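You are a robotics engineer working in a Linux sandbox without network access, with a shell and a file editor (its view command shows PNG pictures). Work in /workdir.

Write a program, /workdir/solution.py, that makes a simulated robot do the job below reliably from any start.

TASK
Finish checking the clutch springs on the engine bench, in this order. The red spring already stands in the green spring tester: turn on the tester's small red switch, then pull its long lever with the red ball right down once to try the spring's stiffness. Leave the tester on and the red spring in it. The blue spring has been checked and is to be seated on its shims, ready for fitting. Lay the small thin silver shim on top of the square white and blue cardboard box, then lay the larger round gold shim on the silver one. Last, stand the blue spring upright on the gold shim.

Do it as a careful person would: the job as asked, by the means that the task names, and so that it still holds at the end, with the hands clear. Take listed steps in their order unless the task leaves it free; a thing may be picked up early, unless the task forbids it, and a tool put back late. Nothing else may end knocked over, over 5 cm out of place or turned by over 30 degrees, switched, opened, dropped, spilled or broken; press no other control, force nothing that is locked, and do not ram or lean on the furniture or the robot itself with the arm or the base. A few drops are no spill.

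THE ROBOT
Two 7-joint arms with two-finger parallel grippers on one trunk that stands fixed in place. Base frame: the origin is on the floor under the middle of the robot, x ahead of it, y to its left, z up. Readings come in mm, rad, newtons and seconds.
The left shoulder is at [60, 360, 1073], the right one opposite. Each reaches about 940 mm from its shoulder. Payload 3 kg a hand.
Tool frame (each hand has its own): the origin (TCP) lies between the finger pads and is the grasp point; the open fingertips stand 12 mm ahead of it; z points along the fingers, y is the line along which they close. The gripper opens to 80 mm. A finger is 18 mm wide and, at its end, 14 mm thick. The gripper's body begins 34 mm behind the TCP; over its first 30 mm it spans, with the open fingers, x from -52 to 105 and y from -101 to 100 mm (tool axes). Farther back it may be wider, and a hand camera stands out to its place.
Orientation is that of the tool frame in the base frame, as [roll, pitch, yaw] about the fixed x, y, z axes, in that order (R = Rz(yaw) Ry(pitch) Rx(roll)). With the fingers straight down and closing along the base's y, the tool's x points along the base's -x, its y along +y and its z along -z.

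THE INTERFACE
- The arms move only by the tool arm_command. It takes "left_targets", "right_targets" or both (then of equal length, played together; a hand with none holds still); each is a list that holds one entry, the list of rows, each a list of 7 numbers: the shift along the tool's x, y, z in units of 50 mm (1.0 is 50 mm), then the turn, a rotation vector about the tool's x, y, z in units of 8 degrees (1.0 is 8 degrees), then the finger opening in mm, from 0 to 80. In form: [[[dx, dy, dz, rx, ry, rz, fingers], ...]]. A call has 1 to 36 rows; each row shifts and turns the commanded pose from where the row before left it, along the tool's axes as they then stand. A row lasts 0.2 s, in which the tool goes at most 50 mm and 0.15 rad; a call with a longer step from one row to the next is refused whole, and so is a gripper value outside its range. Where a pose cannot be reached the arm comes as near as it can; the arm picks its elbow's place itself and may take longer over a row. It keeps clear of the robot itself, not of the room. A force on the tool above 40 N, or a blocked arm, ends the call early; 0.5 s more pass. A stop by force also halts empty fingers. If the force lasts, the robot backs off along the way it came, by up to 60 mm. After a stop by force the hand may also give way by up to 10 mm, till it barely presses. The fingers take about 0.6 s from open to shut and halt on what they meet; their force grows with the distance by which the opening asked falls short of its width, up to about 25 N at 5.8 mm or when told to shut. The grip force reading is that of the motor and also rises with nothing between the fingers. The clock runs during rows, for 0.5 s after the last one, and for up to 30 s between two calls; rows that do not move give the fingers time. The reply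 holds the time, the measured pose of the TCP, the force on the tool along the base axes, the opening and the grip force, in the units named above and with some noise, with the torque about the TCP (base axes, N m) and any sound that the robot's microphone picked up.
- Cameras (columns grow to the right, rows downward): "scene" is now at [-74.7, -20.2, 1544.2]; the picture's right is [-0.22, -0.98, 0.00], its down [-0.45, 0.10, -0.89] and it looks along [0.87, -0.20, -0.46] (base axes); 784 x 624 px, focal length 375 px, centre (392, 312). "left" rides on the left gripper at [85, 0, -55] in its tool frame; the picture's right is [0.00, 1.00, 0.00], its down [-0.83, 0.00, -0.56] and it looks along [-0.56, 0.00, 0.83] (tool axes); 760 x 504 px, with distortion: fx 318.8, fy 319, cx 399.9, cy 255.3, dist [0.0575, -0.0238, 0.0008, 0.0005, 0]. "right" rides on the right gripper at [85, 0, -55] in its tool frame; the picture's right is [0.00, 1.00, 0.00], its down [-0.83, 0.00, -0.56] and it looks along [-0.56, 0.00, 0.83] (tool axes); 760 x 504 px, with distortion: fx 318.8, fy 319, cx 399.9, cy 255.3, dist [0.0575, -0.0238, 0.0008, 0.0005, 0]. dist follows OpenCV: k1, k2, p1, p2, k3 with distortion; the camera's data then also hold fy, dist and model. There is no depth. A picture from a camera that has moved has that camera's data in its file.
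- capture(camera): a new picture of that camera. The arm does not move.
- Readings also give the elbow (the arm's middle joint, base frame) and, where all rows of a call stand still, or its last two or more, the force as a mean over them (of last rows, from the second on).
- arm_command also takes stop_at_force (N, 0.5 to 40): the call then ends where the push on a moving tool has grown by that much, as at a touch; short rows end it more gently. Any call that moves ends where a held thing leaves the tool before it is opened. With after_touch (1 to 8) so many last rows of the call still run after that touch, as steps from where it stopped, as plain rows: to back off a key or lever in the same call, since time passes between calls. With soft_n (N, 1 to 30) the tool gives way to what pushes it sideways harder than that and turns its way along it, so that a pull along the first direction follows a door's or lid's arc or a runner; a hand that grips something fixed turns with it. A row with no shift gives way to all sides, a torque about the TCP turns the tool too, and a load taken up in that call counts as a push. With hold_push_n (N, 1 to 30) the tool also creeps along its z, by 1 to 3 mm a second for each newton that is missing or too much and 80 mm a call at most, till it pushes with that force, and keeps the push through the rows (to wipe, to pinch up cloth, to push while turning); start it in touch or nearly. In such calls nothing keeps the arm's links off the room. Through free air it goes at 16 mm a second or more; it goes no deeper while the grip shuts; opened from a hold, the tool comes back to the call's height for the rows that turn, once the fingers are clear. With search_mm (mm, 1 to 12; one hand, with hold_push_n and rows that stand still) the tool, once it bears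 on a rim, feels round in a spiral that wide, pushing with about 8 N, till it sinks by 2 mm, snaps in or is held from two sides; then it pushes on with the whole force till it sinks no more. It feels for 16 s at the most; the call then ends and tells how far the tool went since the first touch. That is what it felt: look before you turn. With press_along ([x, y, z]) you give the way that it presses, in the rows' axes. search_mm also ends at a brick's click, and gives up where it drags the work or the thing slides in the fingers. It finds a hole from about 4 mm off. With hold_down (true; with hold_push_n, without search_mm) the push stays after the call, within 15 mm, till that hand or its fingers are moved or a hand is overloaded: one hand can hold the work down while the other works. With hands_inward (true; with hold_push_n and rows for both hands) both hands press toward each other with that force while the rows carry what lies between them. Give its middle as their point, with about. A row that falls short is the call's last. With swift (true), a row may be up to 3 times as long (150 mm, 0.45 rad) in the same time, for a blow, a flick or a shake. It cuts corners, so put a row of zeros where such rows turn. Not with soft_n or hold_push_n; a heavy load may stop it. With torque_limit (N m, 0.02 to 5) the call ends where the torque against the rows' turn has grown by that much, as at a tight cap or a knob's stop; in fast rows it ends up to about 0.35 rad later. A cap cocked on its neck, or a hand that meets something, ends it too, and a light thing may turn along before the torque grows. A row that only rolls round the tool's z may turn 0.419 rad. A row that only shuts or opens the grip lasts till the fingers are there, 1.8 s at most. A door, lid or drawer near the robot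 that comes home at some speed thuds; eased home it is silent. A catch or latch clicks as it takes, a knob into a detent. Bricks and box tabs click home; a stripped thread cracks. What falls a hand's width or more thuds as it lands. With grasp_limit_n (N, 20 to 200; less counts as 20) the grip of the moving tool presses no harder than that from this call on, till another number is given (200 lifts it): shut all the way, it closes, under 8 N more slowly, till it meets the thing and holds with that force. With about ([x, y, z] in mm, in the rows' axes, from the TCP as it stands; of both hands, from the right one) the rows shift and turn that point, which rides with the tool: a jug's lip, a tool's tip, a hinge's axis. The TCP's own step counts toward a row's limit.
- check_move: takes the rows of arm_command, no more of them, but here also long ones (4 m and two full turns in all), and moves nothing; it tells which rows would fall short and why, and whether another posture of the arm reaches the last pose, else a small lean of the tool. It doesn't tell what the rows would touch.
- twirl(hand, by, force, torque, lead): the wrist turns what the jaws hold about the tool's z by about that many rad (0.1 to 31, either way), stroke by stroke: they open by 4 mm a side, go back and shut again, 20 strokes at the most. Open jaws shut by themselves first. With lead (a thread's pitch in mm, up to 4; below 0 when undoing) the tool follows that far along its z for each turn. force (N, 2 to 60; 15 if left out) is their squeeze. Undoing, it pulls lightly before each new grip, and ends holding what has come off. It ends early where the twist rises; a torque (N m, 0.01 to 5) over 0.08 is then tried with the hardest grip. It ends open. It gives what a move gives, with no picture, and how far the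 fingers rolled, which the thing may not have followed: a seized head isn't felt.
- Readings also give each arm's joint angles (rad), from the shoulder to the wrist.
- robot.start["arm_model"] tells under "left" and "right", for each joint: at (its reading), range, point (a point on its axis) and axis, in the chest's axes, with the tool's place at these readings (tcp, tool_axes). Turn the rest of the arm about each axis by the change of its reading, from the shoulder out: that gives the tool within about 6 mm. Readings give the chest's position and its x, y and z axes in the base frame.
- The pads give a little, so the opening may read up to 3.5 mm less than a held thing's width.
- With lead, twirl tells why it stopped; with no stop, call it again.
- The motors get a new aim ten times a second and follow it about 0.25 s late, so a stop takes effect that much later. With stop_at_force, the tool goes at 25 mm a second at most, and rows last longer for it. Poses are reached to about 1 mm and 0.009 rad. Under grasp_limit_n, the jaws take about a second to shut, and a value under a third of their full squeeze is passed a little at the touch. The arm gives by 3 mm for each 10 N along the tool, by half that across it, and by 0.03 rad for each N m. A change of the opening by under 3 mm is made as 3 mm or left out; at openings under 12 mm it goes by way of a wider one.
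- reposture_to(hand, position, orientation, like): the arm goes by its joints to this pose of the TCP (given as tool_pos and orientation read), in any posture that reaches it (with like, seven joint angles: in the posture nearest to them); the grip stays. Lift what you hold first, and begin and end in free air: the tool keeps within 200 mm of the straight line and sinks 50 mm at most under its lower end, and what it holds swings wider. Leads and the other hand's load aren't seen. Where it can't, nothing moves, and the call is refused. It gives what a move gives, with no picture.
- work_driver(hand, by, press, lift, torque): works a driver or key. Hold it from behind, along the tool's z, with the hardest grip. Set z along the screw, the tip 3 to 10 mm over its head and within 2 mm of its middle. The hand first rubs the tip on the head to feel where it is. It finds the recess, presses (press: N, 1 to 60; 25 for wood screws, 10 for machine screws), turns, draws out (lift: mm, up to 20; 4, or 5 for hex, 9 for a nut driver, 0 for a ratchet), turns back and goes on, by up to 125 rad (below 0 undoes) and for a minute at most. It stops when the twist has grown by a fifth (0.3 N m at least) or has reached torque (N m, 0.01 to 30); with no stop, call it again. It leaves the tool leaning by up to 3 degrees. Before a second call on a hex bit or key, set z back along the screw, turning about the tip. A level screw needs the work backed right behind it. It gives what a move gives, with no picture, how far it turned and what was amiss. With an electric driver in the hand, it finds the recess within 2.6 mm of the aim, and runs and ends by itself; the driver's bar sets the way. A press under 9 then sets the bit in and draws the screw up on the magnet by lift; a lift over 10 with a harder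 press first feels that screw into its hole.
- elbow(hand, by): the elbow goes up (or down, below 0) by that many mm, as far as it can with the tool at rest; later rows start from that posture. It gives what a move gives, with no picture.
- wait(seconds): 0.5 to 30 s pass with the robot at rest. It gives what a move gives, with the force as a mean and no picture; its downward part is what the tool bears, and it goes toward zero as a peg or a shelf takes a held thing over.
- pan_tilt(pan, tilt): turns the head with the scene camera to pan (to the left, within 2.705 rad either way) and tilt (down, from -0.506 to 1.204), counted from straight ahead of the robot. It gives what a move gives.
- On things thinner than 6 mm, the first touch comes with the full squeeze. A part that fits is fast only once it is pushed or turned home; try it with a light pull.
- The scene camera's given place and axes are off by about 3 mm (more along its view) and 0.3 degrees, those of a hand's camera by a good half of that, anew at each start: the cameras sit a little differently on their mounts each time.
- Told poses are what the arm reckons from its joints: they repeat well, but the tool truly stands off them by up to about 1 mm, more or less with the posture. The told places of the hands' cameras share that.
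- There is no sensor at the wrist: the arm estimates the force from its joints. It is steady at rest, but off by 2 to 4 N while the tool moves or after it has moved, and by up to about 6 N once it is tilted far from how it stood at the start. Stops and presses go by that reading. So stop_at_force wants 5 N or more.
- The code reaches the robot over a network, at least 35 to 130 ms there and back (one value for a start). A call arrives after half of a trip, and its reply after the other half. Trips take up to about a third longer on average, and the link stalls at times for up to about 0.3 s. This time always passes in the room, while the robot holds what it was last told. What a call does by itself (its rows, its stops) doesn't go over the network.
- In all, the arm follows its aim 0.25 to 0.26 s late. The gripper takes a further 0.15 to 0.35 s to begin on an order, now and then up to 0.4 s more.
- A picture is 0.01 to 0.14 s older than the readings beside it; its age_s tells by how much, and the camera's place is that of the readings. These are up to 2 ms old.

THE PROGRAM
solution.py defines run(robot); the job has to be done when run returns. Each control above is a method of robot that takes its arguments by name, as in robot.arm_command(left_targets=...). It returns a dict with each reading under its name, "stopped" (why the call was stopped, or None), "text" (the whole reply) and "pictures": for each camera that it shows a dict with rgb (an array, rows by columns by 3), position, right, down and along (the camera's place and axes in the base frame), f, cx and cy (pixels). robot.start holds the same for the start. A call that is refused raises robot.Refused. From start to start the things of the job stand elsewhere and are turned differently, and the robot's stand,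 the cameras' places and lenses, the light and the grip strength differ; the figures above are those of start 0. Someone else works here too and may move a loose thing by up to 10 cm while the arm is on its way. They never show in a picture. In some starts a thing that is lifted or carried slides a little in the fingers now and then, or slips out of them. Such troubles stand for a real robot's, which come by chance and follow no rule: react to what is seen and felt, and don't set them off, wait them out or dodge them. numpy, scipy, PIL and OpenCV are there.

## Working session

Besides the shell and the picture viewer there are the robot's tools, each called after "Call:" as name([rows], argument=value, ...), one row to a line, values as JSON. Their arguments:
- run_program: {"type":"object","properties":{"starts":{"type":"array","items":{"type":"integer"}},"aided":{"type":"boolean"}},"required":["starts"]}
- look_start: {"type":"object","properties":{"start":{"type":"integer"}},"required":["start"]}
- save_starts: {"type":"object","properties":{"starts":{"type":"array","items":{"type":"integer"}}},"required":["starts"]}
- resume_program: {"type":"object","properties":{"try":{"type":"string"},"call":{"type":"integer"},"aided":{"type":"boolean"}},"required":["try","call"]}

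Start 0 reads:
t: 0.0
left_tool_pos: [402.1, 86.3, 1389.5]
left_orientation: [3.142, 0.002, 3.141]
left_contact_force: [0.0, 0.0, 0.0]
left_moment: [0.0, 0.0, 0.0]
left_width: 79.9
left_grip_force: 0.1
left_joint angles: [0.478, -0.229, 0.157, 1.482, 0.035, 1.883, 0.642]
left_elbow: [61.0, 345.0, 1399.0]
right_tool_pos: [338.1, -232.8, 1473.9]
right_orientation: [3.141, 0.0, -3.142]
right_contact_force: [0.0, 0.0, 0.0]
right_moment: [0.0, 0.0, 0.0]
right_width: 79.9
right_grip_force: 0.0
right_joint angles: [0.265, -0.419, 0.091, 1.384, 0.044, 2.175, 0.374]
right_elbow: [6.9, -367.1, 1395.0]
chest position: [-0.0, 0.0, 1072.9]
chest axes: [[1.0, 0.0, 0.0], [0.0, 1.0, 0.0], [0.0, 0.0, 1.0]]
head pan, tilt: [-0.222, 0.475]
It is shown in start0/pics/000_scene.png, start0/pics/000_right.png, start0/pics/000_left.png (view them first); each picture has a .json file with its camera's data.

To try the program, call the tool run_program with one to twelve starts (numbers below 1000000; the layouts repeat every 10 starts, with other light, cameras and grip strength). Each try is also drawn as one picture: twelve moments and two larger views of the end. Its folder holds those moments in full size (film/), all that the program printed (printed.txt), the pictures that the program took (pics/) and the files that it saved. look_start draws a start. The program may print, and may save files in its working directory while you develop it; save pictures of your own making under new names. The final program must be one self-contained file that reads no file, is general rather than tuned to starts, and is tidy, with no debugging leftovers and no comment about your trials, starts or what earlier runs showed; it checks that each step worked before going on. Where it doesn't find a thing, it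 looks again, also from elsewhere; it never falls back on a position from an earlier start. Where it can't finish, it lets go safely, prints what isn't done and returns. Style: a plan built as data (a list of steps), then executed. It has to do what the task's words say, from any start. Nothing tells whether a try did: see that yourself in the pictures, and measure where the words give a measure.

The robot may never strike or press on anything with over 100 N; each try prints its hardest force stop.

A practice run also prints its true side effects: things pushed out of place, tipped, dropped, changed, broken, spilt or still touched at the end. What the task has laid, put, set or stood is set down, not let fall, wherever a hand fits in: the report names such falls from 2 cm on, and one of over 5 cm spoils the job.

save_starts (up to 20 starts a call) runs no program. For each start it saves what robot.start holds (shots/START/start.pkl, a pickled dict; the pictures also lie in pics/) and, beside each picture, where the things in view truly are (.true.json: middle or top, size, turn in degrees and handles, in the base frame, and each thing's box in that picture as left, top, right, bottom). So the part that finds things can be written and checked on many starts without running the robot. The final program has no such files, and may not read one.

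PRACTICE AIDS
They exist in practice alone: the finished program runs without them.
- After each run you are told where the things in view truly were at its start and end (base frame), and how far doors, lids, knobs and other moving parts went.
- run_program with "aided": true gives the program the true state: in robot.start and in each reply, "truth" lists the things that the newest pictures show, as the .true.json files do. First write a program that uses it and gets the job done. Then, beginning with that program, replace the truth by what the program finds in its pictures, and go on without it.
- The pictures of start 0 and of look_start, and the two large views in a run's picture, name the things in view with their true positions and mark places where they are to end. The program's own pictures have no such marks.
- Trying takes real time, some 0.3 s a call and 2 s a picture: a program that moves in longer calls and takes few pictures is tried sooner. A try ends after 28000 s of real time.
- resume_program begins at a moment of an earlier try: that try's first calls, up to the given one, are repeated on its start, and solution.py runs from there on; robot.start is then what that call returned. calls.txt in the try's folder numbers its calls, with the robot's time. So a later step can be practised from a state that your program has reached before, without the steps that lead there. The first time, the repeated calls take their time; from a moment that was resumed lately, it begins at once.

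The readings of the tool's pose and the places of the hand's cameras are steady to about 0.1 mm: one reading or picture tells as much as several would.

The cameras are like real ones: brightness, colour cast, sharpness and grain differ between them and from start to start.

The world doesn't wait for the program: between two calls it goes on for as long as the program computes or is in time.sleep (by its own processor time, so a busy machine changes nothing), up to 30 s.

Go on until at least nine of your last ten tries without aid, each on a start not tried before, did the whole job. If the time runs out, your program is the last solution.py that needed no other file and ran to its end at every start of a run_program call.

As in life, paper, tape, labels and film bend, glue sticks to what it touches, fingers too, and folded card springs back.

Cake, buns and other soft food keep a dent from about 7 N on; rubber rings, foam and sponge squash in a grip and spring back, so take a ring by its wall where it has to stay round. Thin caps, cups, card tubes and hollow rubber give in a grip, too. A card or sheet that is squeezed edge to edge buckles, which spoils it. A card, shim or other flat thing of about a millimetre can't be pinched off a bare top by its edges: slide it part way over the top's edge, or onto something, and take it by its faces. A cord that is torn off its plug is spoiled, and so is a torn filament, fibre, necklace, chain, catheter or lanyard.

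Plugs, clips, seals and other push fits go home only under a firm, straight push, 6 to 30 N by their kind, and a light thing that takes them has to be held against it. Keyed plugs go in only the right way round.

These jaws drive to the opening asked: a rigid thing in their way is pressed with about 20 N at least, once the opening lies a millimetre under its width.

```bash
cd /workdir; ls -laR . | head -50; for f in start0/pics/*.json; do echo $f; cat $f; echo; done; nproc; free -g; python3 -V
```

```text
.:
total 16
drwxr-xr-x  4 agent agent 4096 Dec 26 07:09 .
drwxr-xr-x 22 root  root  4096 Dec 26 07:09 ..
drwxr-xr-x  2 agent agent 4096 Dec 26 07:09 pics
drwxr-xr-x  3 agent agent 4096 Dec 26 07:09 start0

./pics:
total 8
drwxr-xr-x 2 agent agent 4096 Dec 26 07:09 .
drwxr-xr-x 4 agent agent 4096 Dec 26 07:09 ..

./start0:
total 12
drwxr-xr-x 3 agent agent 4096 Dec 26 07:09 .
drwxr-xr-x 4 agent agent 4096 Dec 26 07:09 ..
drwxr-xr-x 2 agent agent 4096 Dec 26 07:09 pics

./start0/pics:
total 1980
drwxr-xr-x 2 agent agent   4096 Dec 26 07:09 .
drwxr-xr-x 3 agent agent   4096 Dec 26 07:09 ..
-rw-r--r-- 1 agent agent    270 Jan  1  1970 000_left.json
-rw-r--r-- 1 agent agent 568630 Jan  1  1970 000_left.png
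-rw-r--r-- 1 agent agent    273 Jan  1  1970 000_right.json
-rw-r--r-- 1 agent agent 533789 Jan  1  1970 000_right.png
-rw-r--r-- 1 agent agent    197 Jan  1  1970 000_scene.json
-rw-r--r-- 1 agent agent 899626 Jan  1  1970 000_scene.png
start0/pics/000_left.json
{"position": [316.9, 86.4, 1444.6], "right": [-0.0002, 1.0, 0.0019], "down": [0.8253, -0.001, 0.5647], "along": [0.5647, 0.0018, -0.8253], "f": 318.8, "cx": 399.9, "cy": 255.3, "fy": 319.0, "dist": [0.0575, -0.0238, 0.0008, 0.0005, 0], "model": "radial", "age_s": 0.103}
start0/pics/000_right.json
{"position": [252.5, -233.4, 1528.3], "right": [-0.0005, 1.0, 0.0012], "down": [0.8267, -0.0003, 0.5627], "along": [0.5627, 0.0013, -0.8267], "f": 318.8, "cx": 399.9, "cy": 255.3, "fy": 319.0, "dist": [0.0575, -0.0238, 0.0008, 0.0005, 0], "model": "radial", "age_s": 0.093}
start0/pics/000_scene.json
{"position": [-74.7, -20.2, 1544.2], "right": [-0.2206, -0.9754, 0.0], "down": [-0.4452, 0.1007, -0.8897], "along": [0.8678, -0.1963, -0.4565], "f": 375.3, "cx": 392.0, "cy": 312.0, "age_s": 0.099}
2
               total        used        free      shared  buff/cache   available
Mem:               3           0           3           0           0           3
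Swap:              0           0           0
Python 3.13.15
```

View /workdir/start0/pics/000_scene.png

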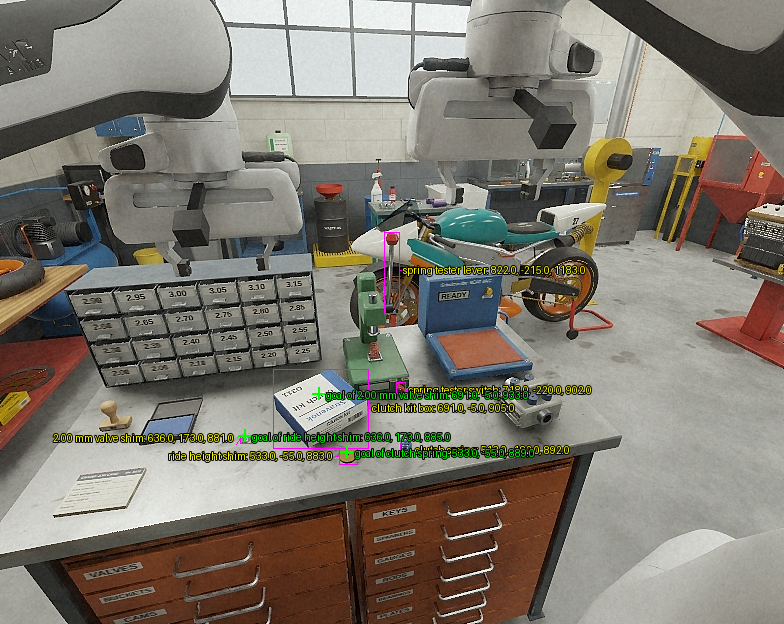

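View /workdir/start0/pics/000_right.png

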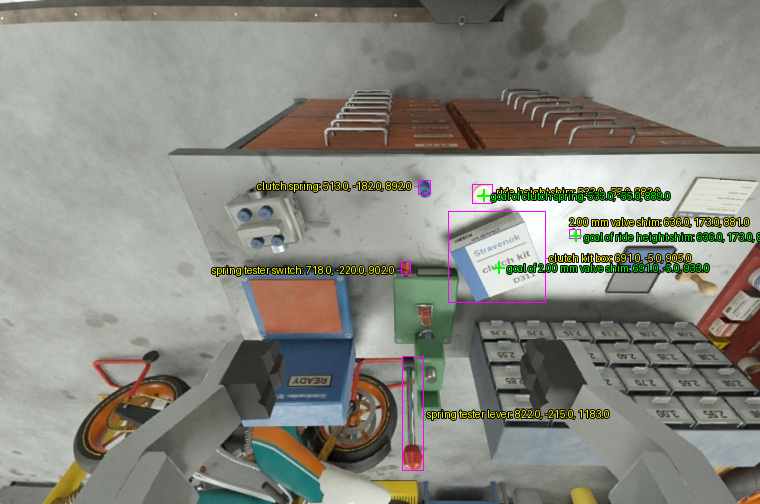

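View /workdir/start0/pics/000_left.png

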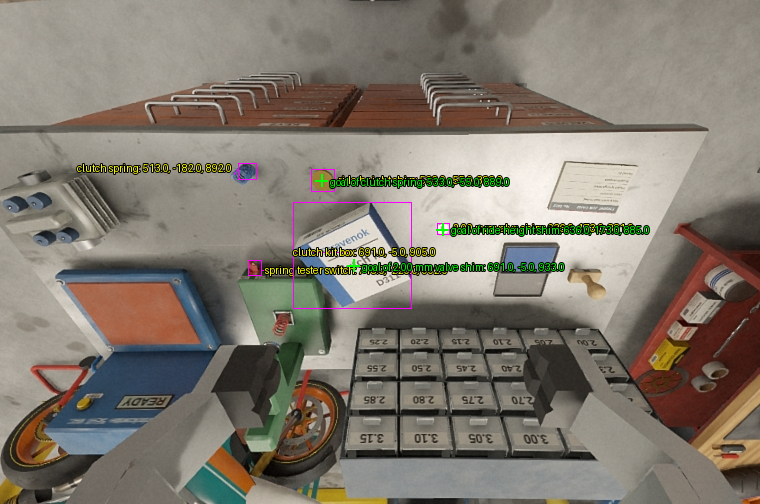

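Call:
save_starts(starts=[0,1,2,3,4,5,6,7,8,9,10,11,12,13,14,15,16,17,18,19])

```text
shots/0: start.pkl, pics/000_scene.true.json, pics/000_right.true.json, pics/000_left.true.json
shots/1: start.pkl, pics/000_scene.true.json, pics/000_right.true.json, pics/000_left.true.json
shots/2: start.pkl, pics/000_scene.true.json, pics/000_right.true.json, pics/000_left.true.json
shots/3: start.pkl, pics/000_scene.true.json, pics/000_right.true.json, pics/000_left.true.json
shots/4: start.pkl, pics/000_scene.true.json, pics/000_right.true.json, pics/000_left.true.json
shots/5: start.pkl, pics/000_scene.true.json, pics/000_right.true.json, pics/000_left.true.json
shots/6: start.pkl, pics/000_scene.true.json, pics/000_right.true.json, pics/000_left.true.json
shots/7: start.pkl, pics/000_scene.true.json, pics/000_right.true.json, pics/000_left.true.json
shots/8: start.pkl, pics/000_scene.true.json, pics/000_right.true.json, pics/000_left.true.json
shots/9: start.pkl, pics/000_scene.true.json, pics/000_right.true.json, pics/000_left.true.json
shots/10: start.pkl, pics/000_scene.true.json, pics/000_right.true.json, pics/000_left.true.json
shots/11: start.pkl, pics/000_scene.true.json, pics/000_right.true.json, pics/000_left.true.json
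shots/12: start.pkl, pics/000_scene.true.json, pics/000_right.true.json, pics/000_left.true.json
shots/13: start.pkl, pics/000_scene.true.json, pics/000_right.true.json, pics/000_left.true.json
shots/14: start.pkl, pics/000_scene.true.json, pics/000_right.true.json, pics/000_left.true.json
shots/15: start.pkl, pics/000_scene.true.json, pics/000_right.true.json, pics/000_left.true.json
shots/16: start.pkl, pics/000_scene.true.json, pics/000_right.true.json, pics/000_left.true.json
shots/17: start.pkl, pics/000_scene.true.json, pics/000_right.true.json, pics/000_left.true.json
shots/18: start.pkl, pics/000_scene.true.json, pics/000_right.true.json, pics/000_left.true.json
shots/19: start.pkl, pics/000_scene.true.json, pics/000_right.true.json, pics/000_left.true.json
```

```bash
cd /workdir; ls -R shots/0; for c in scene left right; do cat shots/0/pics/000_$c.true.json; echo; done; python3 -c "
import pickle,numpy as np
s=pickle.load(open('shots/0/start.pkl','rb'))
def show(d,ind=0):
    for k,v in d.items():
        if isinstance(v,dict): print(' '*ind,k); show(v,ind+2)
        elif isinstance(v,np.ndarray) and v.size>50: print(' '*ind,k,v.shape,v.dtype)
        else: print(' '*ind,k,repr(v))
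show(s)
"; pip list 2>/dev/null
```

```text
shots/0:
pics
start.pkl

shots/0/pics:
000_left.json
000_left.png
000_left.true.json
000_right.json
000_right.png
000_right.true.json
000_scene.json
000_scene.png
000_scene.true.json
{"time_s": 0.0, "things": [{"name": "spring tester switch", "centre": [718.0, -220.0, 902.0], "handles": [[712.0, -220.0, 902.0]], "moves": "turns", "axis": [1.0, 0.0, 0.0], "pivot": [730.0, -220.0, 902.0], "now": 0.0, "shut_open": [0.0, 90.0], "box": [396, 382, 405, 393]}, {"name": "spring tester lever", "centre": [822.0, -215.0, 1183.0], "handles": [[793.0, -215.0, 1293.0]], "moves": "turns", "axis": [0.0, -1.0, 0.0], "pivot": [850.0, -215.0, 1080.0], "now": -0.0, "shut_open": [0.0, 80.0], "box": [384, 232, 399, 313]}, {"name": "2.00 mm valve shim", "centre": [636.0, 173.0, 881.0], "size": [24.0, 24.0, 2.0], "yaw": -163.0, "tilt": 0, "foot_top_z": [880.0, 882.0], "box": [240, 435, 251, 443]}, {"name": "clutch kit box", "centre": [691.0, -5.0, 905.0], "size": [170.0, 170.0, 50.0], "yaw": 118.0, "tilt": 0, "foot_top_z": [880.0, 930.0], "box": [273, 369, 368, 448]}, {"name": "ride height shim", "centre": [533.0, -55.0, 883.0], "size": [39.0, 39.0, 6.0], "yaw": 40.0, "tilt": 0, "foot_top_z": [880.0, 886.0], "box": [339, 448, 357, 464]}, {"name": "clutch spring", "centre": [513.0, -182.0, 892.0], "size": [25.0, 25.0, 25.0], "yaw": -101.0, "tilt": 0, "foot_top_z": [880.0, 905.0], "handles": [[513.0, -182.0, 896.0]], "box": [400, 443, 411, 456]}]}
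{"time_s": 0.0, "things": [{"name": "spring tester switch", "centre": [718.0, -220.0, 902.0], "handles": [[712.0, -220.0, 902.0]], "moves": "turns", "axis": [1.0, 0.0, 0.0], "pivot": [730.0, -220.0, 902.0], "now": 0.0, "shut_open": [0.0, 90.0], "box": [248, 260, 261, 275]}, {"name": "spring tester lever", "centre": [822.0, -215.0, 1183.0], "handles": [[793.0, -215.0, 1293.0]], "moves": "turns", "axis": [0.0, -1.0, 0.0], "pivot": [850.0, -215.0, 1080.0], "now": -0.0, "shut_open": [0.0, 80.0]}, {"name": "2.00 mm valve shim", "centre": [636.0, 173.0, 881.0], "size": [24.0, 24.0, 2.0], "yaw": -163.0, "tilt": 0, "foot_top_z": [880.0, 882.0], "box": [437, 223, 449, 234]}, {"name": "clutch kit box", "centre": [691.0, -5.0, 905.0], "size": [170.0, 170.0, 50.0], "yaw": 118.0, "tilt": 0, "foot_top_z": [880.0, 930.0], "box": [293, 202, 411, 308]}, {"name": "ride height shim", "centre": [533.0, -55.0, 883.0], "size": [39.0, 39.0, 6.0], "yaw": 40.0, "tilt": 0, "foot_top_z": [880.0, 886.0], "box": [311, 169, 334, 191]}, {"name": "clutch spring", "centre": [513.0, -182.0, 892.0], "size": [25.0, 25.0, 25.0], "yaw": -101.0, "tilt": 0, "foot_top_z": [880.0, 905.0], "handles": [[513.0, -182.0, 896.0]], "box": [238, 163, 256, 179]}]}
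{"time_s": 0.0, "things": [{"name": "spring tester switch", "centre": [718.0, -220.0, 902.0], "handles": [[712.0, -220.0, 902.0]], "moves": "turns", "axis": [1.0, 0.0, 0.0], "pivot": [730.0, -220.0, 902.0], "now": 0.0, "shut_open": [0.0, 90.0], "box": [401, 261, 410, 274]}, {"name": "spring tester lever", "centre": [822.0, -215.0, 1183.0], "handles": [[793.0, -215.0, 1293.0]], "moves": "turns", "axis": [0.0, -1.0, 0.0], "pivot": [850.0, -215.0, 1080.0], "now": -0.0, "shut_open": [0.0, 80.0], "box": [402, 356, 423, 470]}, {"name": "2.00 mm valve shim", "centre": [636.0, 173.0, 881.0], "size": [24.0, 24.0, 2.0], "yaw": -163.0, "tilt": 0, "foot_top_z": [880.0, 882.0], "box": [569, 229, 580, 238]}, {"name": "clutch kit box", "centre": [691.0, -5.0, 905.0], "size": [170.0, 170.0, 50.0], "yaw": 118.0, "tilt": 0, "foot_top_z": [880.0, 930.0], "box": [448, 211, 545, 302]}, {"name": "ride height shim", "centre": [533.0, -55.0, 883.0], "size": [39.0, 39.0, 6.0], "yaw": 40.0, "tilt": 0, "foot_top_z": [880.0, 886.0], "box": [472, 184, 492, 203]}, {"name": "clutch spring", "centre": [513.0, -182.0, 892.0], "size": [25.0, 25.0, 25.0], "yaw": -101.0, "tilt": 0, "foot_top_z": [880.0, 905.0], "handles": [[513.0, -182.0, 896.0]], "box": [418, 180, 430, 194]}]}
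 stopped None
 text 't: 0.0\nleft_tool_pos: [402.1, 86.3, 1389.5]\nleft_orientation: [3.142, 0.002, 3.141]\nleft_contact_force: [0.0, 0.0, 0.0]\nleft_moment: [0.0, 0.0, 0.0]\nleft_width: 79.9\nleft_grip_force: 0.1\nleft_joint angles: [0.478, -0.229, 0.157, 1.482, 0.035, 1.883, 0.642]\nleft_elbow: [61.0, 345.0, 1399.0]\nright_tool_pos: [338.1, -232.8, 1473.9]\nright_orientation: [3.141, 0.0, -3.142]\nright_contact_force: [0.0, 0.0, 0.0]\nright_moment: [0.0, 0.0, 0.0]\nright_width: 79.9\nright_grip_force: 0.0\nright_joint angles: [0.265, -0.419, 0.091, 1.384, 0.044, 2.175, 0.374]\nright_elbow: [6.9, -367.1, 1395.0]\nchest position: [-0.0, 0.0, 1072.9]\nchest axes: [[1.0, 0.0, 0.0], [0.0, 1.0, 0.0], [0.0, 0.0, 1.0]]\nhead pan, tilt: [-0.222, 0.475]'
 t 0.0
 left_tool_pos [402.1, 86.3, 1389.5]
 left_orientation [3.142, 0.002, 3.141]
 left_contact_force [0.0, 0.0, 0.0]
 left_moment [0.0, 0.0, 0.0]
 left_width 79.9
 left_grip_force 0.1
 left_joint angles [0.478, -0.229, 0.157, 1.482, 0.035, 1.883, 0.642]
 left_elbow [61.0, 345.0, 1399.0]
 right_tool_pos [338.1, -232.8, 1473.9]
 right_orientation [3.141, 0.0, -3.142]
 right_contact_force [0.0, 0.0, 0.0]
 right_moment [0.0, 0.0, 0.0]
 right_width 79.9
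 right_grip_force 0.0
 right_joint angles [0.265, -0.419, 0.091, 1.384, 0.044, 2.175, 0.374]
 right_elbow [6.9, -367.1, 1395.0]
 chest position [-0.0, 0.0, 1072.9]
 chest axes [[1.0, 0.0, 0.0], [0.0, 1.0, 0.0], [0.0, 0.0, 1.0]]
 head pan, tilt [-0.222, 0.475]
 pictures
   scene
     position array([ -74.7,  -20.2, 1544.2])
     right array([-0.2206, -0.9754,  0.    ])
     down array([-0.4452,  0.1007, -0.8897])
     along array([ 0.8678, -0.1963, -0.4565])
     f 375.3
     cx 392.0
     cy 312.0
     age_s 0.099
     rgb (624, 784, 3) uint8
   right
     position array([ 252.5, -233.4, 1528.3])
     right array([-5.0e-04,  1.0e+00,  1.2e-03])
     down array([ 8.267e-01, -3.000e-04,  5.627e-01])
     along array([ 0.5627,  0.0013, -0.8267])
     f 318.8
     cx 399.9
     cy 255.3
     fy 319.0
     dist array([ 0.0575, -0.0238,  0.0008,  0.0005,  0.    ])
     model 'radial'
     age_s 0.093
     rgb (504, 760, 3) uint8
   left
     position array([ 316.9,   86.4, 1444.6])
     right array([-2.0e-04,  1.0e+00,  1.9e-03])
     down array([ 0.8253, -0.001 ,  0.5647])
     along array([ 0.5647,  0.0018, -0.8253])
     f 318.8
     cx 399.9
     cy 255.3
     fy 319.0
     dist array([ 0.0575, -0.0238,  0.0008,  0.0005,  0.    ])
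     model 'radial'
     age_s 0.103
     rgb (504, 760, 3) uint8
 arm_model
   left
     at [0.47805, -0.22899, 0.15725, 1.48266, 0.03526, 1.88356, 0.64158]
     range [[-2.86234, 2.86234], [-1.72788, 1.72788], [-2.86234, 2.86234], [0.10472, 3.03687], [-2.86234, 2.86234], [-0.57596, 3.12414], [-3.64774, 2.07694]]
     point [[60.0, 360.0, 0.0], [60.0, 360.0, 0.0], [-3.7, 393.0, 307.7], [60.8, 345.0, 326.2], [330.9, 138.9, 523.4], [330.9, 138.9, 523.4], [401.6, 86.3, 416.5]]
     axis [[0.0, 0.0, -1.0], [0.4601, 0.8879, 0.0], [0.2016, -0.1045, -0.9739], [0.5898, 0.8068, 0.0356], [-0.7612, 0.5701, -0.3091], [0.5989, 0.8008, 0.002], [-0.0024, -0.0007, 1.0]]
     slides [False, False, False, False, False, False, False]
     tcp [401.8, 86.4, 316.5]
     tool_axes [[-1.0, 0.0006, -0.0024], [0.0006, 1.0, 0.0007], [0.0024, 0.0007, -1.0]]
   right
     at [0.26599, -0.41836, 0.09023, 1.38387, 0.04433, 2.17381, 0.37402]
     range [[-2.86234, 2.86234], [-1.72788, 1.72788], [-2.86234, 2.86234], [0.10472, 3.03687], [-2.86234, 2.86234], [-0.57596, 3.12414], [-3.64774, 2.07694]]
     point [[60.0, -360.0, 0.0], [60.0, -360.0, 0.0], [-63.9, -393.7, 288.8], [6.6, -366.8, 322.1], [256.2, -265.0, 607.8], [256.2, -265.0, 607.8], [338.1, -232.9, 500.8]]
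     axis [[0.0, 0.0, 1.0], [-0.2628, 0.9648, 0.0], [-0.3919, -0.1068, 0.9138], [-0.3412, 0.9393, -0.0366], [0.7667, 0.3006, 0.5673], [-0.365, 0.931, -0.0001], [0.0001, -0.0001, -1.0]]
     slides [False, False, False, False, False, False, False]
     tcp [338.1, -232.9, 400.8]
     tool_axes [[-1.0, 0.0004, -0.0001], [0.0004, 1.0, -0.0001], [0.0001, -0.0001, -1.0]]
```

```bash
cd /workdir; cat > summ.py <<'E'
import json,pickle,numpy as np
for s in range(20):
    st=pickle.load(open(f'shots/{s}/start.pkl','rb'))
    th={}
    for c in ['scene','left','right']:
        for t in json.load(open(f'shots/{s}/pics/000_{c}.true.json'))['things']:
            th.setdefault(t['name'],t)
    print('---',s,'L',st['left_tool_pos'],st['left_orientation'],'R',st['right_tool_pos'],st['right_orientation'],st['head pan, tilt'],st['chest position'],st['pictures']['scene']['position'], st['pictures']['scene']['f'], st['pictures']['left']['f'])
    for n,t in th.items():
        print('   ',n,{k:v for k,v in t.items() if k not in('name','box','moves','tilt','now')})
E
python3 summ.py; python3 -c "
import cv2,scipy,numpy;print(cv2.__version__,scipy.__version__,numpy.__version__)"
```

```text
--- 0 L [402.1, 86.3, 1389.5] [3.142, 0.002, 3.141] R [338.1, -232.8, 1473.9] [3.141, 0.0, -3.142] [-0.222, 0.475] [-0.0, 0.0, 1072.9] [ -74.7  -20.2 1544.2] 375.3 318.8
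    spring tester switch {'centre': [718.0, -220.0, 902.0], 'handles': [[712.0, -220.0, 902.0]], 'axis': [1.0, 0.0, 0.0], 'pivot': [730.0, -220.0, 902.0], 'shut_open': [0.0, 90.0]}
    spring tester lever {'centre': [822.0, -215.0, 1183.0], 'handles': [[793.0, -215.0, 1293.0]], 'axis': [0.0, -1.0, 0.0], 'pivot': [850.0, -215.0, 1080.0], 'shut_open': [0.0, 80.0]}
    2.00 mm valve shim {'centre': [636.0, 173.0, 881.0], 'size': [24.0, 24.0, 2.0], 'yaw': -163.0, 'foot_top_z': [880.0, 882.0]}
    clutch kit box {'centre': [691.0, -5.0, 905.0], 'size': [170.0, 170.0, 50.0], 'yaw': 118.0, 'foot_top_z': [880.0, 930.0]}
    ride height shim {'centre': [533.0, -55.0, 883.0], 'size': [39.0, 39.0, 6.0], 'yaw': 40.0, 'foot_top_z': [880.0, 886.0]}
    clutch spring {'centre': [513.0, -182.0, 892.0], 'size': [25.0, 25.0, 25.0], 'yaw': -101.0, 'foot_top_z': [880.0, 905.0], 'handles': [[513.0, -182.0, 896.0]]}
--- 1 L [462.3, 147.1, 1389.3] [3.14, 0.0, 3.142] R [498.0, -357.7, 1389.5] [3.142, 0.0, -3.141] [-0.14, 0.539] [0.1, 0.0, 1073.1] [ -74.8  -12.5 1538.3] 292.4 318.8
    spring tester switch {'centre': [718.0, -170.0, 902.0], 'handles': [[712.0, -170.0, 902.0]], 'axis': [1.0, 0.0, 0.0], 'pivot': [730.0, -170.0, 902.0], 'shut_open': [0.0, 90.0]}
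    spring tester lever {'centre': [822.0, -165.0, 1183.0], 'handles': [[793.0, -165.0, 1293.0]], 'axis': [0.0, -1.0, 0.0], 'pivot': [850.0, -165.0, 1080.0], 'shut_open': [0.0, 80.0]}
    2.00 mm valve shim {'centre': [660.0, -137.0, 881.0], 'size': [24.0, 24.0, 2.0], 'yaw': -149.0, 'foot_top_z': [880.0, 882.0]}
    clutch kit box {'centre': [685.0, 92.0, 905.0], 'size': [170.0, 170.0, 50.0], 'yaw': -132.0, 'foot_top_z': [880.0, 930.0]}
    ride height shim {'centre': [482.0, 155.0, 883.0], 'size': [39.0, 39.0, 6.0], 'yaw': -77.0, 'foot_top_z': [880.0, 886.0]}
    clutch spring {'centre': [475.0, -101.0, 892.0], 'size': [25.0, 25.0, 25.0], 'yaw': -7.0, 'foot_top_z': [880.0, 905.0], 'handles': [[475.0, -101.0, 896.0]]}
--- 2 L [442.3, 199.6, 1389.5] [-3.141, 0.0, -3.14] R [317.9, -106.4, 1441.7] [-3.142, 0.002, -3.138] [0.08, 0.593] [0.2, 0.0, 1073.1] [ -75.6    7.1 1533.5] 299.6 318.8
    spring tester switch {'centre': [768.0, -170.0, 902.0], 'handles': [[762.0, -170.0, 902.0]], 'axis': [1.0, 0.0, 0.0], 'pivot': [780.0, -170.0, 902.0], 'shut_open': [0.0, 90.0]}
    spring tester lever {'centre': [872.0, -165.0, 1183.0], 'handles': [[843.0, -165.0, 1293.0]], 'axis': [0.0, -1.0, 0.0], 'pivot': [900.0, -165.0, 1080.0], 'shut_open': [0.0, 80.0]}
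    2.00 mm valve shim {'centre': [642.0, 123.0, 881.0], 'size': [24.0, 24.0, 2.0], 'yaw': 145.0, 'foot_top_z': [880.0, 882.0]}
    clutch kit box {'centre': [786.0, 119.0, 905.0], 'size': [170.0, 170.0, 50.0], 'yaw': -158.0, 'foot_top_z': [880.0, 930.0]}
    ride height shim {'centre': [680.0, 421.0, 883.0], 'size': [39.0, 39.0, 6.0], 'yaw': 107.0, 'foot_top_z': [880.0, 886.0]}
    clutch spring {'centre': [530.0, -69.0, 892.0], 'size': [25.0, 25.0, 25.0], 'yaw': -10.0, 'foot_top_z': [880.0, 905.0], 'handles': [[530.0, -69.0, 896.0]]}
--- 3 L [298.9, 152.4, 1475.8] [3.141, 0.0, 3.141] R [445.6, -191.5, 1389.1] [3.142, -0.002, 3.142] [0.274, 0.565] [-0.1, 0.1, 1073.0] [ -77.9   24.1 1535.8] 293.7 318.8
    spring tester switch {'centre': [718.0, -170.0, 902.0], 'handles': [[712.0, -170.0, 902.0]], 'axis': [1.0, 0.0, 0.0], 'pivot': [730.0, -170.0, 902.0], 'shut_open': [0.0, 90.0]}
    spring tester lever {'centre': [822.0, -165.0, 1183.0], 'handles': [[793.0, -165.0, 1293.0]], 'axis': [0.0, -1.0, 0.0], 'pivot': [850.0, -165.0, 1080.0], 'shut_open': [0.0, 80.0]}
    2.00 mm valve shim {'centre': [605.0, 195.0, 881.0], 'size': [24.0, 24.0, 2.0], 'yaw': 164.0, 'foot_top_z': [880.0, 882.0]}
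    clutch kit box {'centre': [752.0, 109.0, 905.0], 'size': [170.0, 170.0, 50.0], 'yaw': 20.0, 'foot_top_z': [880.0, 930.0]}
    ride height shim {'centre': [646.0, 377.0, 883.0], 'size': [39.0, 39.0, 6.0], 'yaw': 118.0, 'foot_top_z': [880.0, 886.0]}
    clutch spring {'centre': [587.0, -89.0, 892.0], 'size': [25.0, 25.0, 25.0], 'yaw': 43.0, 'foot_top_z': [880.0, 905.0], 'handles': [[587.0, -89.0, 896.0]]}
--- 4 L [313.3, 121.7, 1470.1] [-3.142, 0.0, -3.141] R [434.2, -218.0, 1430.7] [-3.139, 0.0, 3.14] [0.061, 0.639] [-0.0, -0.1, 1073.0] [ -77.     5.4 1529.4] 315.8 318.8
    spring tester switch {'centre': [718.0, -170.0, 902.0], 'handles': [[712.0, -170.0, 902.0]], 'axis': [1.0, 0.0, 0.0], 'pivot': [730.0, -170.0, 902.0], 'shut_open': [0.0, 90.0]}
    spring tester lever {'centre': [822.0, -165.0, 1183.0], 'handles': [[793.0, -165.0, 1293.0]], 'axis': [0.0, -1.0, 0.0], 'pivot': [850.0, -165.0, 1080.0], 'shut_open': [0.0, 80.0]}
    2.00 mm valve shim {'centre': [613.0, 188.0, 881.0], 'size': [24.0, 24.0, 2.0], 'yaw': 22.0, 'foot_top_z': [880.0, 882.0]}
    clutch kit box {'centre': [795.0, 71.0, 905.0], 'size': [170.0, 170.0, 50.0], 'yaw': 104.0, 'foot_top_z': [880.0, 930.0]}
    ride height shim {'centre': [484.0, 99.0, 883.0], 'size': [39.0, 39.0, 6.0], 'yaw': 21.0, 'foot_top_z': [880.0, 886.0]}
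    clutch spring {'centre': [685.0, -94.0, 892.0], 'size': [25.0, 25.0, 25.0], 'yaw': 55.0, 'foot_top_z': [880.0, 905.0], 'handles': [[685.0, -94.0, 896.0]]}
--- 5 L [294.5, 161.2, 1485.9] [3.14, -0.002, -3.141] R [456.1, -166.1, 1389.4] [-3.141, 0.0, 3.142] [-0.003, 0.475] [0.2, 0.1, 1073.1] [-7.2500e+01 -4.0000e-01  1.5442e+03] 306.7 318.8
    spring tester switch {'centre': [718.0, -120.0, 902.0], 'handles': [[712.0, -120.0, 902.0]], 'axis': [1.0, 0.0, 0.0], 'pivot': [730.0, -120.0, 902.0], 'shut_open': [0.0, 90.0]}
    spring tester lever {'centre': [822.0, -115.0, 1183.0], 'handles': [[793.0, -115.0, 1293.0]], 'axis': [0.0, -1.0, 0.0], 'pivot': [850.0, -115.0, 1080.0], 'shut_open': [0.0, 80.0]}
    2.00 mm valve shim {'centre': [598.0, 126.0, 881.0], 'size': [24.0, 24.0, 2.0], 'yaw': 13.0, 'foot_top_z': [880.0, 882.0]}
    clutch kit box {'centre': [792.0, 260.0, 905.0], 'size': [170.0, 170.0, 50.0], 'yaw': -82.0, 'foot_top_z': [880.0, 930.0]}
    ride height shim {'centre': [640.0, 467.0, 883.0], 'size': [39.0, 39.0, 6.0], 'yaw': -171.0, 'foot_top_z': [880.0, 886.0]}
    clutch spring {'centre': [509.0, 53.0, 892.0], 'size': [25.0, 25.0, 25.0], 'yaw': -9.0, 'foot_top_z': [880.0, 905.0], 'handles': [[509.0, 53.0, 896.0]]}
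--- 6 L [374.3, 169.2, 1448.7] [-3.141, 0.0, -3.141] R [497.2, -244.1, 1389.4] [-3.141, 0.0, 3.142] [0.195, 0.667] [0.0, 0.1, 1073.1] [ -79.5   16.7 1527. ] 361.2 318.8
    spring tester switch {'centre': [768.0, -120.0, 902.0], 'handles': [[762.0, -120.0, 902.0]], 'axis': [1.0, 0.0, 0.0], 'pivot': [780.0, -120.0, 902.0], 'shut_open': [0.0, 90.0]}
    spring tester lever {'centre': [872.0, -115.0, 1183.0], 'handles': [[843.0, -115.0, 1293.0]], 'axis': [0.0, -1.0, 0.0], 'pivot': [900.0, -115.0, 1080.0], 'shut_open': [0.0, 80.0]}
    2.00 mm valve shim {'centre': [540.0, 45.0, 881.0], 'size': [24.0, 24.0, 2.0], 'yaw': 93.0, 'foot_top_z': [880.0, 882.0]}
    clutch kit box {'centre': [730.0, 227.0, 905.0], 'size': [170.0, 170.0, 50.0], 'yaw': 25.0, 'foot_top_z': [880.0, 930.0]}
    ride height shim {'centre': [589.0, 257.0, 883.0], 'size': [39.0, 39.0, 6.0], 'yaw': -118.0, 'foot_top_z': [880.0, 886.0]}
    clutch spring {'centre': [598.0, -11.0, 892.0], 'size': [25.0, 25.0, 25.0], 'yaw': -168.0, 'foot_top_z': [880.0, 905.0], 'handles': [[598.0, -11.0, 896.0]]}
--- 7 L [462.0, 148.2, 1389.4] [3.142, 0.0, -3.142] R [433.1, -219.9, 1389.0] [3.141, -0.002, 3.141] [0.117, 0.489] [-0.2, 0.3, 1073.1] [ -73.5   10.6 1542.7] 343.4 318.8
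    spring tester switch {'centre': [768.0, -170.0, 902.0], 'handles': [[762.0, -170.0, 902.0]], 'axis': [1.0, 0.0, 0.0], 'pivot': [780.0, -170.0, 902.0], 'shut_open': [0.0, 90.0]}
    spring tester lever {'centre': [872.0, -165.0, 1183.0], 'handles': [[843.0, -165.0, 1293.0]], 'axis': [0.0, -1.0, 0.0], 'pivot': [900.0, -165.0, 1080.0], 'shut_open': [0.0, 80.0]}
    2.00 mm valve shim {'centre': [692.0, 130.0, 881.0], 'size': [24.0, 24.0, 2.0], 'yaw': -15.0, 'foot_top_z': [880.0, 882.0]}
    clutch kit box {'centre': [850.0, 256.0, 905.0], 'size': [170.0, 170.0, 50.0], 'yaw': 97.0, 'foot_top_z': [880.0, 930.0]}
    ride height shim {'centre': [718.0, 194.0, 883.0], 'size': [39.0, 39.0, 6.0], 'yaw': 10.0, 'foot_top_z': [880.0, 886.0]}
    clutch spring {'centre': [620.0, -95.0, 892.0], 'size': [25.0, 25.0, 25.0], 'yaw': -139.0, 'foot_top_z': [880.0, 905.0], 'handles': [[620.0, -95.0, 896.0]]}
--- 8 L [464.7, 139.0, 1389.7] [3.142, 0.0, 3.142] R [427.4, -228.6, 1389.1] [-3.141, -0.002, -3.138] [0.168, 0.452] [0.1, -0.2, 1073.1] [ -73.4   15.3 1546.2] 307.0 318.8
    spring tester switch {'centre': [718.0, -220.0, 902.0], 'handles': [[712.0, -220.0, 902.0]], 'axis': [1.0, 0.0, 0.0], 'pivot': [730.0, -220.0, 902.0], 'shut_open': [0.0, 90.0]}
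    spring tester lever {'centre': [822.0, -215.0, 1183.0], 'handles': [[793.0, -215.0, 1293.0]], 'axis': [0.0, -1.0, 0.0], 'pivot': [850.0, -215.0, 1080.0], 'shut_open': [0.0, 80.0]}
    2.00 mm valve shim {'centre': [588.0, 105.0, 881.0], 'size': [24.0, 24.0, 2.0], 'yaw': -72.0, 'foot_top_z': [880.0, 882.0]}
    clutch kit box {'centre': [781.0, 56.0, 905.0], 'size': [170.0, 170.0, 50.0], 'yaw': 24.0, 'foot_top_z': [880.0, 930.0]}
    ride height shim {'centre': [658.0, 229.0, 883.0], 'size': [39.0, 39.0, 6.0], 'yaw': 92.0, 'foot_top_z': [880.0, 886.0]}
    clutch spring {'centre': [654.0, -162.0, 892.0], 'size': [25.0, 25.0, 25.0], 'yaw': 131.0, 'foot_top_z': [880.0, 905.0], 'handles': [[654.0, -162.0, 896.0]]}
--- 9 L [297.2, 157.3, 1483.4] [3.141, 0.0, 3.141] R [458.4, -159.1, 1389.4] [-3.141, 0.0, 3.141] [0.201, 0.71] [-0.0, 0.1, 1073.0] [ -81.1   16.8 1523.3] 296.0 318.8
    spring tester switch {'centre': [718.0, -120.0, 902.0], 'handles': [[712.0, -120.0, 902.0]], 'axis': [1.0, 0.0, 0.0], 'pivot': [730.0, -120.0, 902.0], 'shut_open': [0.0, 90.0]}
    spring tester lever {'centre': [822.0, -115.0, 1183.0], 'handles': [[793.0, -115.0, 1293.0]], 'axis': [0.0, -1.0, 0.0], 'pivot': [850.0, -115.0, 1080.0], 'shut_open': [0.0, 80.0]}
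    2.00 mm valve shim {'centre': [519.0, 94.0, 881.0], 'size': [24.0, 24.0, 2.0], 'yaw': 21.0, 'foot_top_z': [880.0, 882.0]}
    clutch kit box {'centre': [752.0, 304.0, 905.0], 'size': [170.0, 170.0, 50.0], 'yaw': -132.0, 'foot_top_z': [880.0, 930.0]}
    ride height shim {'centre': [622.0, 76.0, 883.0], 'size': [39.0, 39.0, 6.0], 'yaw': 24.0, 'foot_top_z': [880.0, 886.0]}
    clutch spring {'centre': [645.0, -43.0, 892.0], 'size': [25.0, 25.0, 25.0], 'yaw': 32.0, 'foot_top_z': [880.0, 905.0], 'handles': [[645.0, -43.0, 896.0]]}
--- 10 L [464.5, 140.2, 1388.7] [-3.142, -0.001, 3.142] R [268.3, -202.0, 1495.5] [3.142, 0.0, -3.142] [-0.15, 0.487] [-0.0, -0.2, 1073.1] [ -73.8  -13.7 1543. ] 358.4 318.8
    spring tester switch {'centre': [718.0, -220.0, 902.0], 'handles': [[712.0, -220.0, 902.0]], 'axis': [1.0, 0.0, 0.0], 'pivot': [730.0, -220.0, 902.0], 'shut_open': [0.0, 90.0]}
    spring tester lever {'centre': [822.0, -215.0, 1183.0], 'handles': [[793.0, -215.0, 1293.0]], 'axis': [0.0, -1.0, 0.0], 'pivot': [850.0, -215.0, 1080.0], 'shut_open': [0.0, 80.0]}
    2.00 mm valve shim {'centre': [636.0, 173.0, 881.0], 'size': [24.0, 24.0, 2.0], 'yaw': -163.0, 'foot_top_z': [880.0, 882.0]}
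    clutch kit box {'centre': [691.0, -5.0, 905.0], 'size': [170.0, 170.0, 50.0], 'yaw': 118.0, 'foot_top_z': [880.0, 930.0]}
    ride height shim {'centre': [533.0, -55.0, 883.0], 'size': [39.0, 39.0, 6.0], 'yaw': 40.0, 'foot_top_z': [880.0, 886.0]}
    clutch spring {'centre': [513.0, -182.0, 892.0], 'size': [25.0, 25.0, 25.0], 'yaw': -101.0, 'foot_top_z': [880.0, 905.0], 'handles': [[513.0, -182.0, 896.0]]}
--- 11 L [322.3, 96.8, 1444.1] [3.14, -0.002, -3.142] R [458.9, -313.8, 1428.5] [3.14, 0.0, 3.142] [-0.154, 0.628] [-0.1, -0.1, 1073.1] [ -77.5  -13.4 1530.3] 379.7 318.8
    spring tester switch {'centre': [718.0, -170.0, 902.0], 'handles': [[712.0, -170.0, 902.0]], 'axis': [1.0, 0.0, 0.0], 'pivot': [730.0, -170.0, 902.0], 'shut_open': [0.0, 90.0]}
    spring tester lever {'centre': [822.0, -165.0, 1183.0], 'handles': [[793.0, -165.0, 1293.0]], 'axis': [0.0, -1.0, 0.0], 'pivot': [850.0, -165.0, 1080.0], 'shut_open': [0.0, 80.0]}
    2.00 mm valve shim {'centre': [660.0, -137.0, 881.0], 'size': [24.0, 24.0, 2.0], 'yaw': -149.0, 'foot_top_z': [880.0, 882.0]}
    clutch kit box {'centre': [685.0, 92.0, 905.0], 'size': [170.0, 170.0, 50.0], 'yaw': -132.0, 'foot_top_z': [880.0, 930.0]}
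    ride height shim {'centre': [482.0, 155.0, 883.0], 'size': [39.0, 39.0, 6.0], 'yaw': -77.0, 'foot_top_z': [880.0, 886.0]}
    clutch spring {'centre': [475.0, -101.0, 892.0], 'size': [25.0, 25.0, 25.0], 'yaw': -7.0, 'foot_top_z': [880.0, 905.0], 'handles': [[475.0, -101.0, 896.0]]}
--- 12 L [384.8, 142.6, 1410.3] [-3.14, 0.002, 3.141] R [297.3, -157.0, 1466.8] [3.142, 0.0, 3.14] [-0.024, 0.452] [-0.0, 0.1, 1073.0] [ -72.2   -2.2 1546.1] 341.5 318.8
    spring tester switch {'centre': [768.0, -170.0, 902.0], 'handles': [[762.0, -170.0, 902.0]], 'axis': [1.0, 0.0, 0.0], 'pivot': [780.0, -170.0, 902.0], 'shut_open': [0.0, 90.0]}
    spring tester lever {'centre': [872.0, -165.0, 1183.0], 'handles': [[843.0, -165.0, 1293.0]], 'axis': [0.0, -1.0, 0.0], 'pivot': [900.0, -165.0, 1080.0], 'shut_open': [0.0, 80.0]}
    2.00 mm valve shim {'centre': [642.0, 123.0, 881.0], 'size': [24.0, 24.0, 2.0], 'yaw': 145.0, 'foot_top_z': [880.0, 882.0]}
    clutch kit box {'centre': [786.0, 119.0, 905.0], 'size': [170.0, 170.0, 50.0], 'yaw': -158.0, 'foot_top_z': [880.0, 930.0]}
    ride height shim {'centre': [680.0, 421.0, 883.0], 'size': [39.0, 39.0, 6.0], 'yaw': 107.0, 'foot_top_z': [880.0, 886.0]}
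    clutch spring {'centre': [530.0, -69.0, 892.0], 'size': [25.0, 25.0, 25.0], 'yaw': -10.0, 'foot_top_z': [880.0, 905.0], 'handles': [[530.0, -69.0, 896.0]]}
--- 13 L [432.0, 222.0, 1433.0] [-3.14, 0.0, -3.138] R [453.2, -172.8, 1389.6] [3.142, 0.0, -3.142] [0.012, 0.579] [0.0, 0.1, 1072.8] [-7.5000e+01  1.1000e+00  1.5346e+03] 365.6 318.8
    spring tester switch {'centre': [718.0, -170.0, 902.0], 'handles': [[712.0, -170.0, 902.0]], 'axis': [1.0, 0.0, 0.0], 'pivot': [730.0, -170.0, 902.0], 'shut_open': [0.0, 90.0]}
    spring tester lever {'centre': [822.0, -165.0, 1183.0], 'handles': [[793.0, -165.0, 1293.0]], 'axis': [0.0, -1.0, 0.0], 'pivot': [850.0, -165.0, 1080.0], 'shut_open': [0.0, 80.0]}
    2.00 mm valve shim {'centre': [605.0, 195.0, 881.0], 'size': [24.0, 24.0, 2.0], 'yaw': 164.0, 'foot_top_z': [880.0, 882.0]}
    clutch kit box {'centre': [752.0, 109.0, 905.0], 'size': [170.0, 170.0, 50.0], 'yaw': 20.0, 'foot_top_z': [880.0, 930.0]}
    ride height shim {'centre': [646.0, 377.0, 883.0], 'size': [39.0, 39.0, 6.0], 'yaw': 118.0, 'foot_top_z': [880.0, 886.0]}
    clutch spring {'centre': [587.0, -89.0, 892.0], 'size': [25.0, 25.0, 25.0], 'yaw': 43.0, 'foot_top_z': [880.0, 905.0], 'handles': [[587.0, -89.0, 896.0]]}
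--- 14 L [327.5, 74.6, 1444.4] [3.141, 0.0, 3.142] R [370.6, -176.5, 1441.5] [3.138, 0.0, 3.141] [-0.206, 0.534] [-0.1, 0.1, 1073.1] [ -75.7  -18.4 1538.7] 304.7 318.8
    spring tester switch {'centre': [718.0, -170.0, 902.0], 'handles': [[712.0, -170.0, 902.0]], 'axis': [1.0, 0.0, 0.0], 'pivot': [730.0, -170.0, 902.0], 'shut_open': [0.0, 90.0]}
    spring tester lever {'centre': [822.0, -165.0, 1183.0], 'handles': [[793.0, -165.0, 1293.0]], 'axis': [0.0, -1.0, 0.0], 'pivot': [850.0, -165.0, 1080.0], 'shut_open': [0.0, 80.0]}
    2.00 mm valve shim {'centre': [613.0, 188.0, 881.0], 'size': [24.0, 24.0, 2.0], 'yaw': 22.0, 'foot_top_z': [880.0, 882.0]}
    clutch kit box {'centre': [795.0, 71.0, 905.0], 'size': [170.0, 170.0, 50.0], 'yaw': 104.0, 'foot_top_z': [880.0, 930.0]}
    ride height shim {'centre': [484.0, 99.0, 883.0], 'size': [39.0, 39.0, 6.0], 'yaw': 21.0, 'foot_top_z': [880.0, 886.0]}
    clutch spring {'centre': [685.0, -94.0, 892.0], 'size': [25.0, 25.0, 25.0], 'yaw': 55.0, 'foot_top_z': [880.0, 905.0], 'handles': [[685.0, -94.0, 896.0]]}
--- 15 L [417.6, 247.2, 1417.5] [-3.141, 0.0, -3.14] R [327.1, -74.2, 1435.3] [-3.142, 0.0, -3.14] [0.012, 0.653] [-0.1, 0.0, 1073.0] [-7.7400e+01  1.1000e+00  1.5282e+03] 345.6 318.8
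    spring tester switch {'centre': [718.0, -120.0, 902.0], 'handles': [[712.0, -120.0, 902.0]], 'axis': [1.0, 0.0, 0.0], 'pivot': [730.0, -120.0, 902.0], 'shut_open': [0.0, 90.0]}
    spring tester lever {'centre': [822.0, -115.0, 1183.0], 'handles': [[793.0, -115.0, 1293.0]], 'axis': [0.0, -1.0, 0.0], 'pivot': [850.0, -115.0, 1080.0], 'shut_open': [0.0, 80.0]}
    2.00 mm valve shim {'centre': [598.0, 126.0, 881.0], 'size': [24.0, 24.0, 2.0], 'yaw': 13.0, 'foot_top_z': [880.0, 882.0]}
    clutch kit box {'centre': [792.0, 260.0, 905.0], 'size': [170.0, 170.0, 50.0], 'yaw': -82.0, 'foot_top_z': [880.0, 930.0]}
    ride height shim {'centre': [640.0, 467.0, 883.0], 'size': [39.0, 39.0, 6.0], 'yaw': -171.0, 'foot_top_z': [880.0, 886.0]}
    clutch spring {'centre': [509.0, 53.0, 892.0], 'size': [25.0, 25.0, 25.0], 'yaw': -9.0, 'foot_top_z': [880.0, 905.0], 'handles': [[509.0, 53.0, 896.0]]}
--- 16 L [373.6, 169.6, 1442.9] [3.141, 0.0, -3.141] R [452.8, -174.3, 1389.4] [-3.141, 0.0, -3.141] [0.108, 0.642] [-0.0, -0.1, 1073.2] [ -77.5    9.5 1529.2] 358.3 318.8
    spring tester switch {'centre': [768.0, -120.0, 902.0], 'handles': [[762.0, -120.0, 902.0]], 'axis': [1.0, 0.0, 0.0], 'pivot': [780.0, -120.0, 902.0], 'shut_open': [0.0, 90.0]}
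    spring tester lever {'centre': [872.0, -115.0, 1183.0], 'handles': [[843.0, -115.0, 1293.0]], 'axis': [0.0, -1.0, 0.0], 'pivot': [900.0, -115.0, 1080.0], 'shut_open': [0.0, 80.0]}
    2.00 mm valve shim {'centre': [540.0, 45.0, 881.0], 'size': [24.0, 24.0, 2.0], 'yaw': 93.0, 'foot_top_z': [880.0, 882.0]}
    clutch kit box {'centre': [730.0, 227.0, 905.0], 'size': [170.0, 170.0, 50.0], 'yaw': 25.0, 'foot_top_z': [880.0, 930.0]}
    ride height shim {'centre': [589.0, 257.0, 883.0], 'size': [39.0, 39.0, 6.0], 'yaw': -118.0, 'foot_top_z': [880.0, 886.0]}
    clutch spring {'centre': [598.0, -11.0, 892.0], 'size': [25.0, 25.0, 25.0], 'yaw': -168.0, 'foot_top_z': [880.0, 905.0], 'handles': [[598.0, -11.0, 896.0]]}
--- 17 L [433.9, 216.8, 1428.9] [3.142, -0.001, 3.14] R [367.3, -182.8, 1446.4] [3.141, 0.0, -3.141] [0.04, 0.52] [0.0, 0.1, 1073.0] [ -73.6    3.6 1540. ] 373.2 318.8
    spring tester switch {'centre': [768.0, -170.0, 902.0], 'handles': [[762.0, -170.0, 902.0]], 'axis': [1.0, 0.0, 0.0], 'pivot': [780.0, -170.0, 902.0], 'shut_open': [0.0, 90.0]}
    spring tester lever {'centre': [872.0, -165.0, 1183.0], 'handles': [[843.0, -165.0, 1293.0]], 'axis': [0.0, -1.0, 0.0], 'pivot': [900.0, -165.0, 1080.0], 'shut_open': [0.0, 80.0]}
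    2.00 mm valve shim {'centre': [692.0, 130.0, 881.0], 'size': [24.0, 24.0, 2.0], 'yaw': -15.0, 'foot_top_z': [880.0, 882.0]}
    clutch kit box {'centre': [850.0, 256.0, 905.0], 'size': [170.0, 170.0, 50.0], 'yaw': 97.0, 'foot_top_z': [880.0, 930.0]}
    ride height shim {'centre': [718.0, 194.0, 883.0], 'size': [39.0, 39.0, 6.0], 'yaw': 10.0, 'foot_top_z': [880.0, 886.0]}
    clutch spring {'centre': [620.0, -95.0, 892.0], 'size': [25.0, 25.0, 25.0], 'yaw': -139.0, 'foot_top_z': [880.0, 905.0], 'handles': [[620.0, -95.0, 896.0]]}
--- 18 L [401.5, 84.6, 1389.7] [3.141, 0.002, -3.142] R [432.9, -218.7, 1389.7] [3.142, 0.0, -3.141] [-0.098, 0.471] [0.0, 0.2, 1073.0] [ -72.9   -8.9 1544.4] 316.0 318.8
    spring tester switch {'centre': [718.0, -220.0, 902.0], 'handles': [[712.0, -220.0, 902.0]], 'axis': [1.0, 0.0, 0.0], 'pivot': [730.0, -220.0, 902.0], 'shut_open': [0.0, 90.0]}
    spring tester lever {'centre': [822.0, -215.0, 1183.0], 'handles': [[793.0, -215.0, 1293.0]], 'axis': [0.0, -1.0, 0.0], 'pivot': [850.0, -215.0, 1080.0], 'shut_open': [0.0, 80.0]}
    2.00 mm valve shim {'centre': [588.0, 105.0, 881.0], 'size': [24.0, 24.0, 2.0], 'yaw': -72.0, 'foot_top_z': [880.0, 882.0]}
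    clutch kit box {'centre': [781.0, 56.0, 905.0], 'size': [170.0, 170.0, 50.0], 'yaw': 24.0, 'foot_top_z': [880.0, 930.0]}
    ride height shim {'centre': [658.0, 229.0, 883.0], 'size': [39.0, 39.0, 6.0], 'yaw': 92.0, 'foot_top_z': [880.0, 886.0]}
    clutch spring {'centre': [654.0, -162.0, 892.0], 'size': [25.0, 25.0, 25.0], 'yaw': 131.0, 'foot_top_z': [880.0, 905.0], 'handles': [[654.0, -162.0, 896.0]]}
--- 19 L [320.0, 101.3, 1433.9] [3.141, 0.0, -3.14] R [453.4, -172.9, 1388.7] [-3.14, -0.002, 3.142] [0.086, 0.62] [0.0, 0.1, 1072.9] [ -76.6    7.5 1531.1] 376.3 318.8
    spring tester switch {'centre': [718.0, -120.0, 902.0], 'handles': [[712.0, -120.0, 902.0]], 'axis': [1.0, 0.0, 0.0], 'pivot': [730.0, -120.0, 902.0], 'shut_open': [0.0, 90.0]}
    spring tester lever {'centre': [822.0, -115.0, 1183.0], 'handles': [[793.0, -115.0, 1293.0]], 'axis': [0.0, -1.0, 0.0], 'pivot': [850.0, -115.0, 1080.0], 'shut_open': [0.0, 80.0]}
    2.00 mm valve shim {'centre': [519.0, 94.0, 881.0], 'size': [24.0, 24.0, 2.0], 'yaw': 21.0, 'foot_top_z': [880.0, 882.0]}
    clutch kit box {'centre': [752.0, 304.0, 905.0], 'size': [170.0, 170.0, 50.0], 'yaw': -132.0, 'foot_top_z': [880.0, 930.0]}
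    ride height shim {'centre': [622.0, 76.0, 883.0], 'size': [39.0, 39.0, 6.0], 'yaw': 24.0, 'foot_top_z': [880.0, 886.0]}
    clutch spring {'centre': [645.0, -43.0, 892.0], 'size': [25.0, 25.0, 25.0], 'yaw': 32.0, 'foot_top_z': [880.0, 905.0], 'handles': [[645.0, -43.0, 896.0]]}
4.12.0 1.16.1 2.3.5
```

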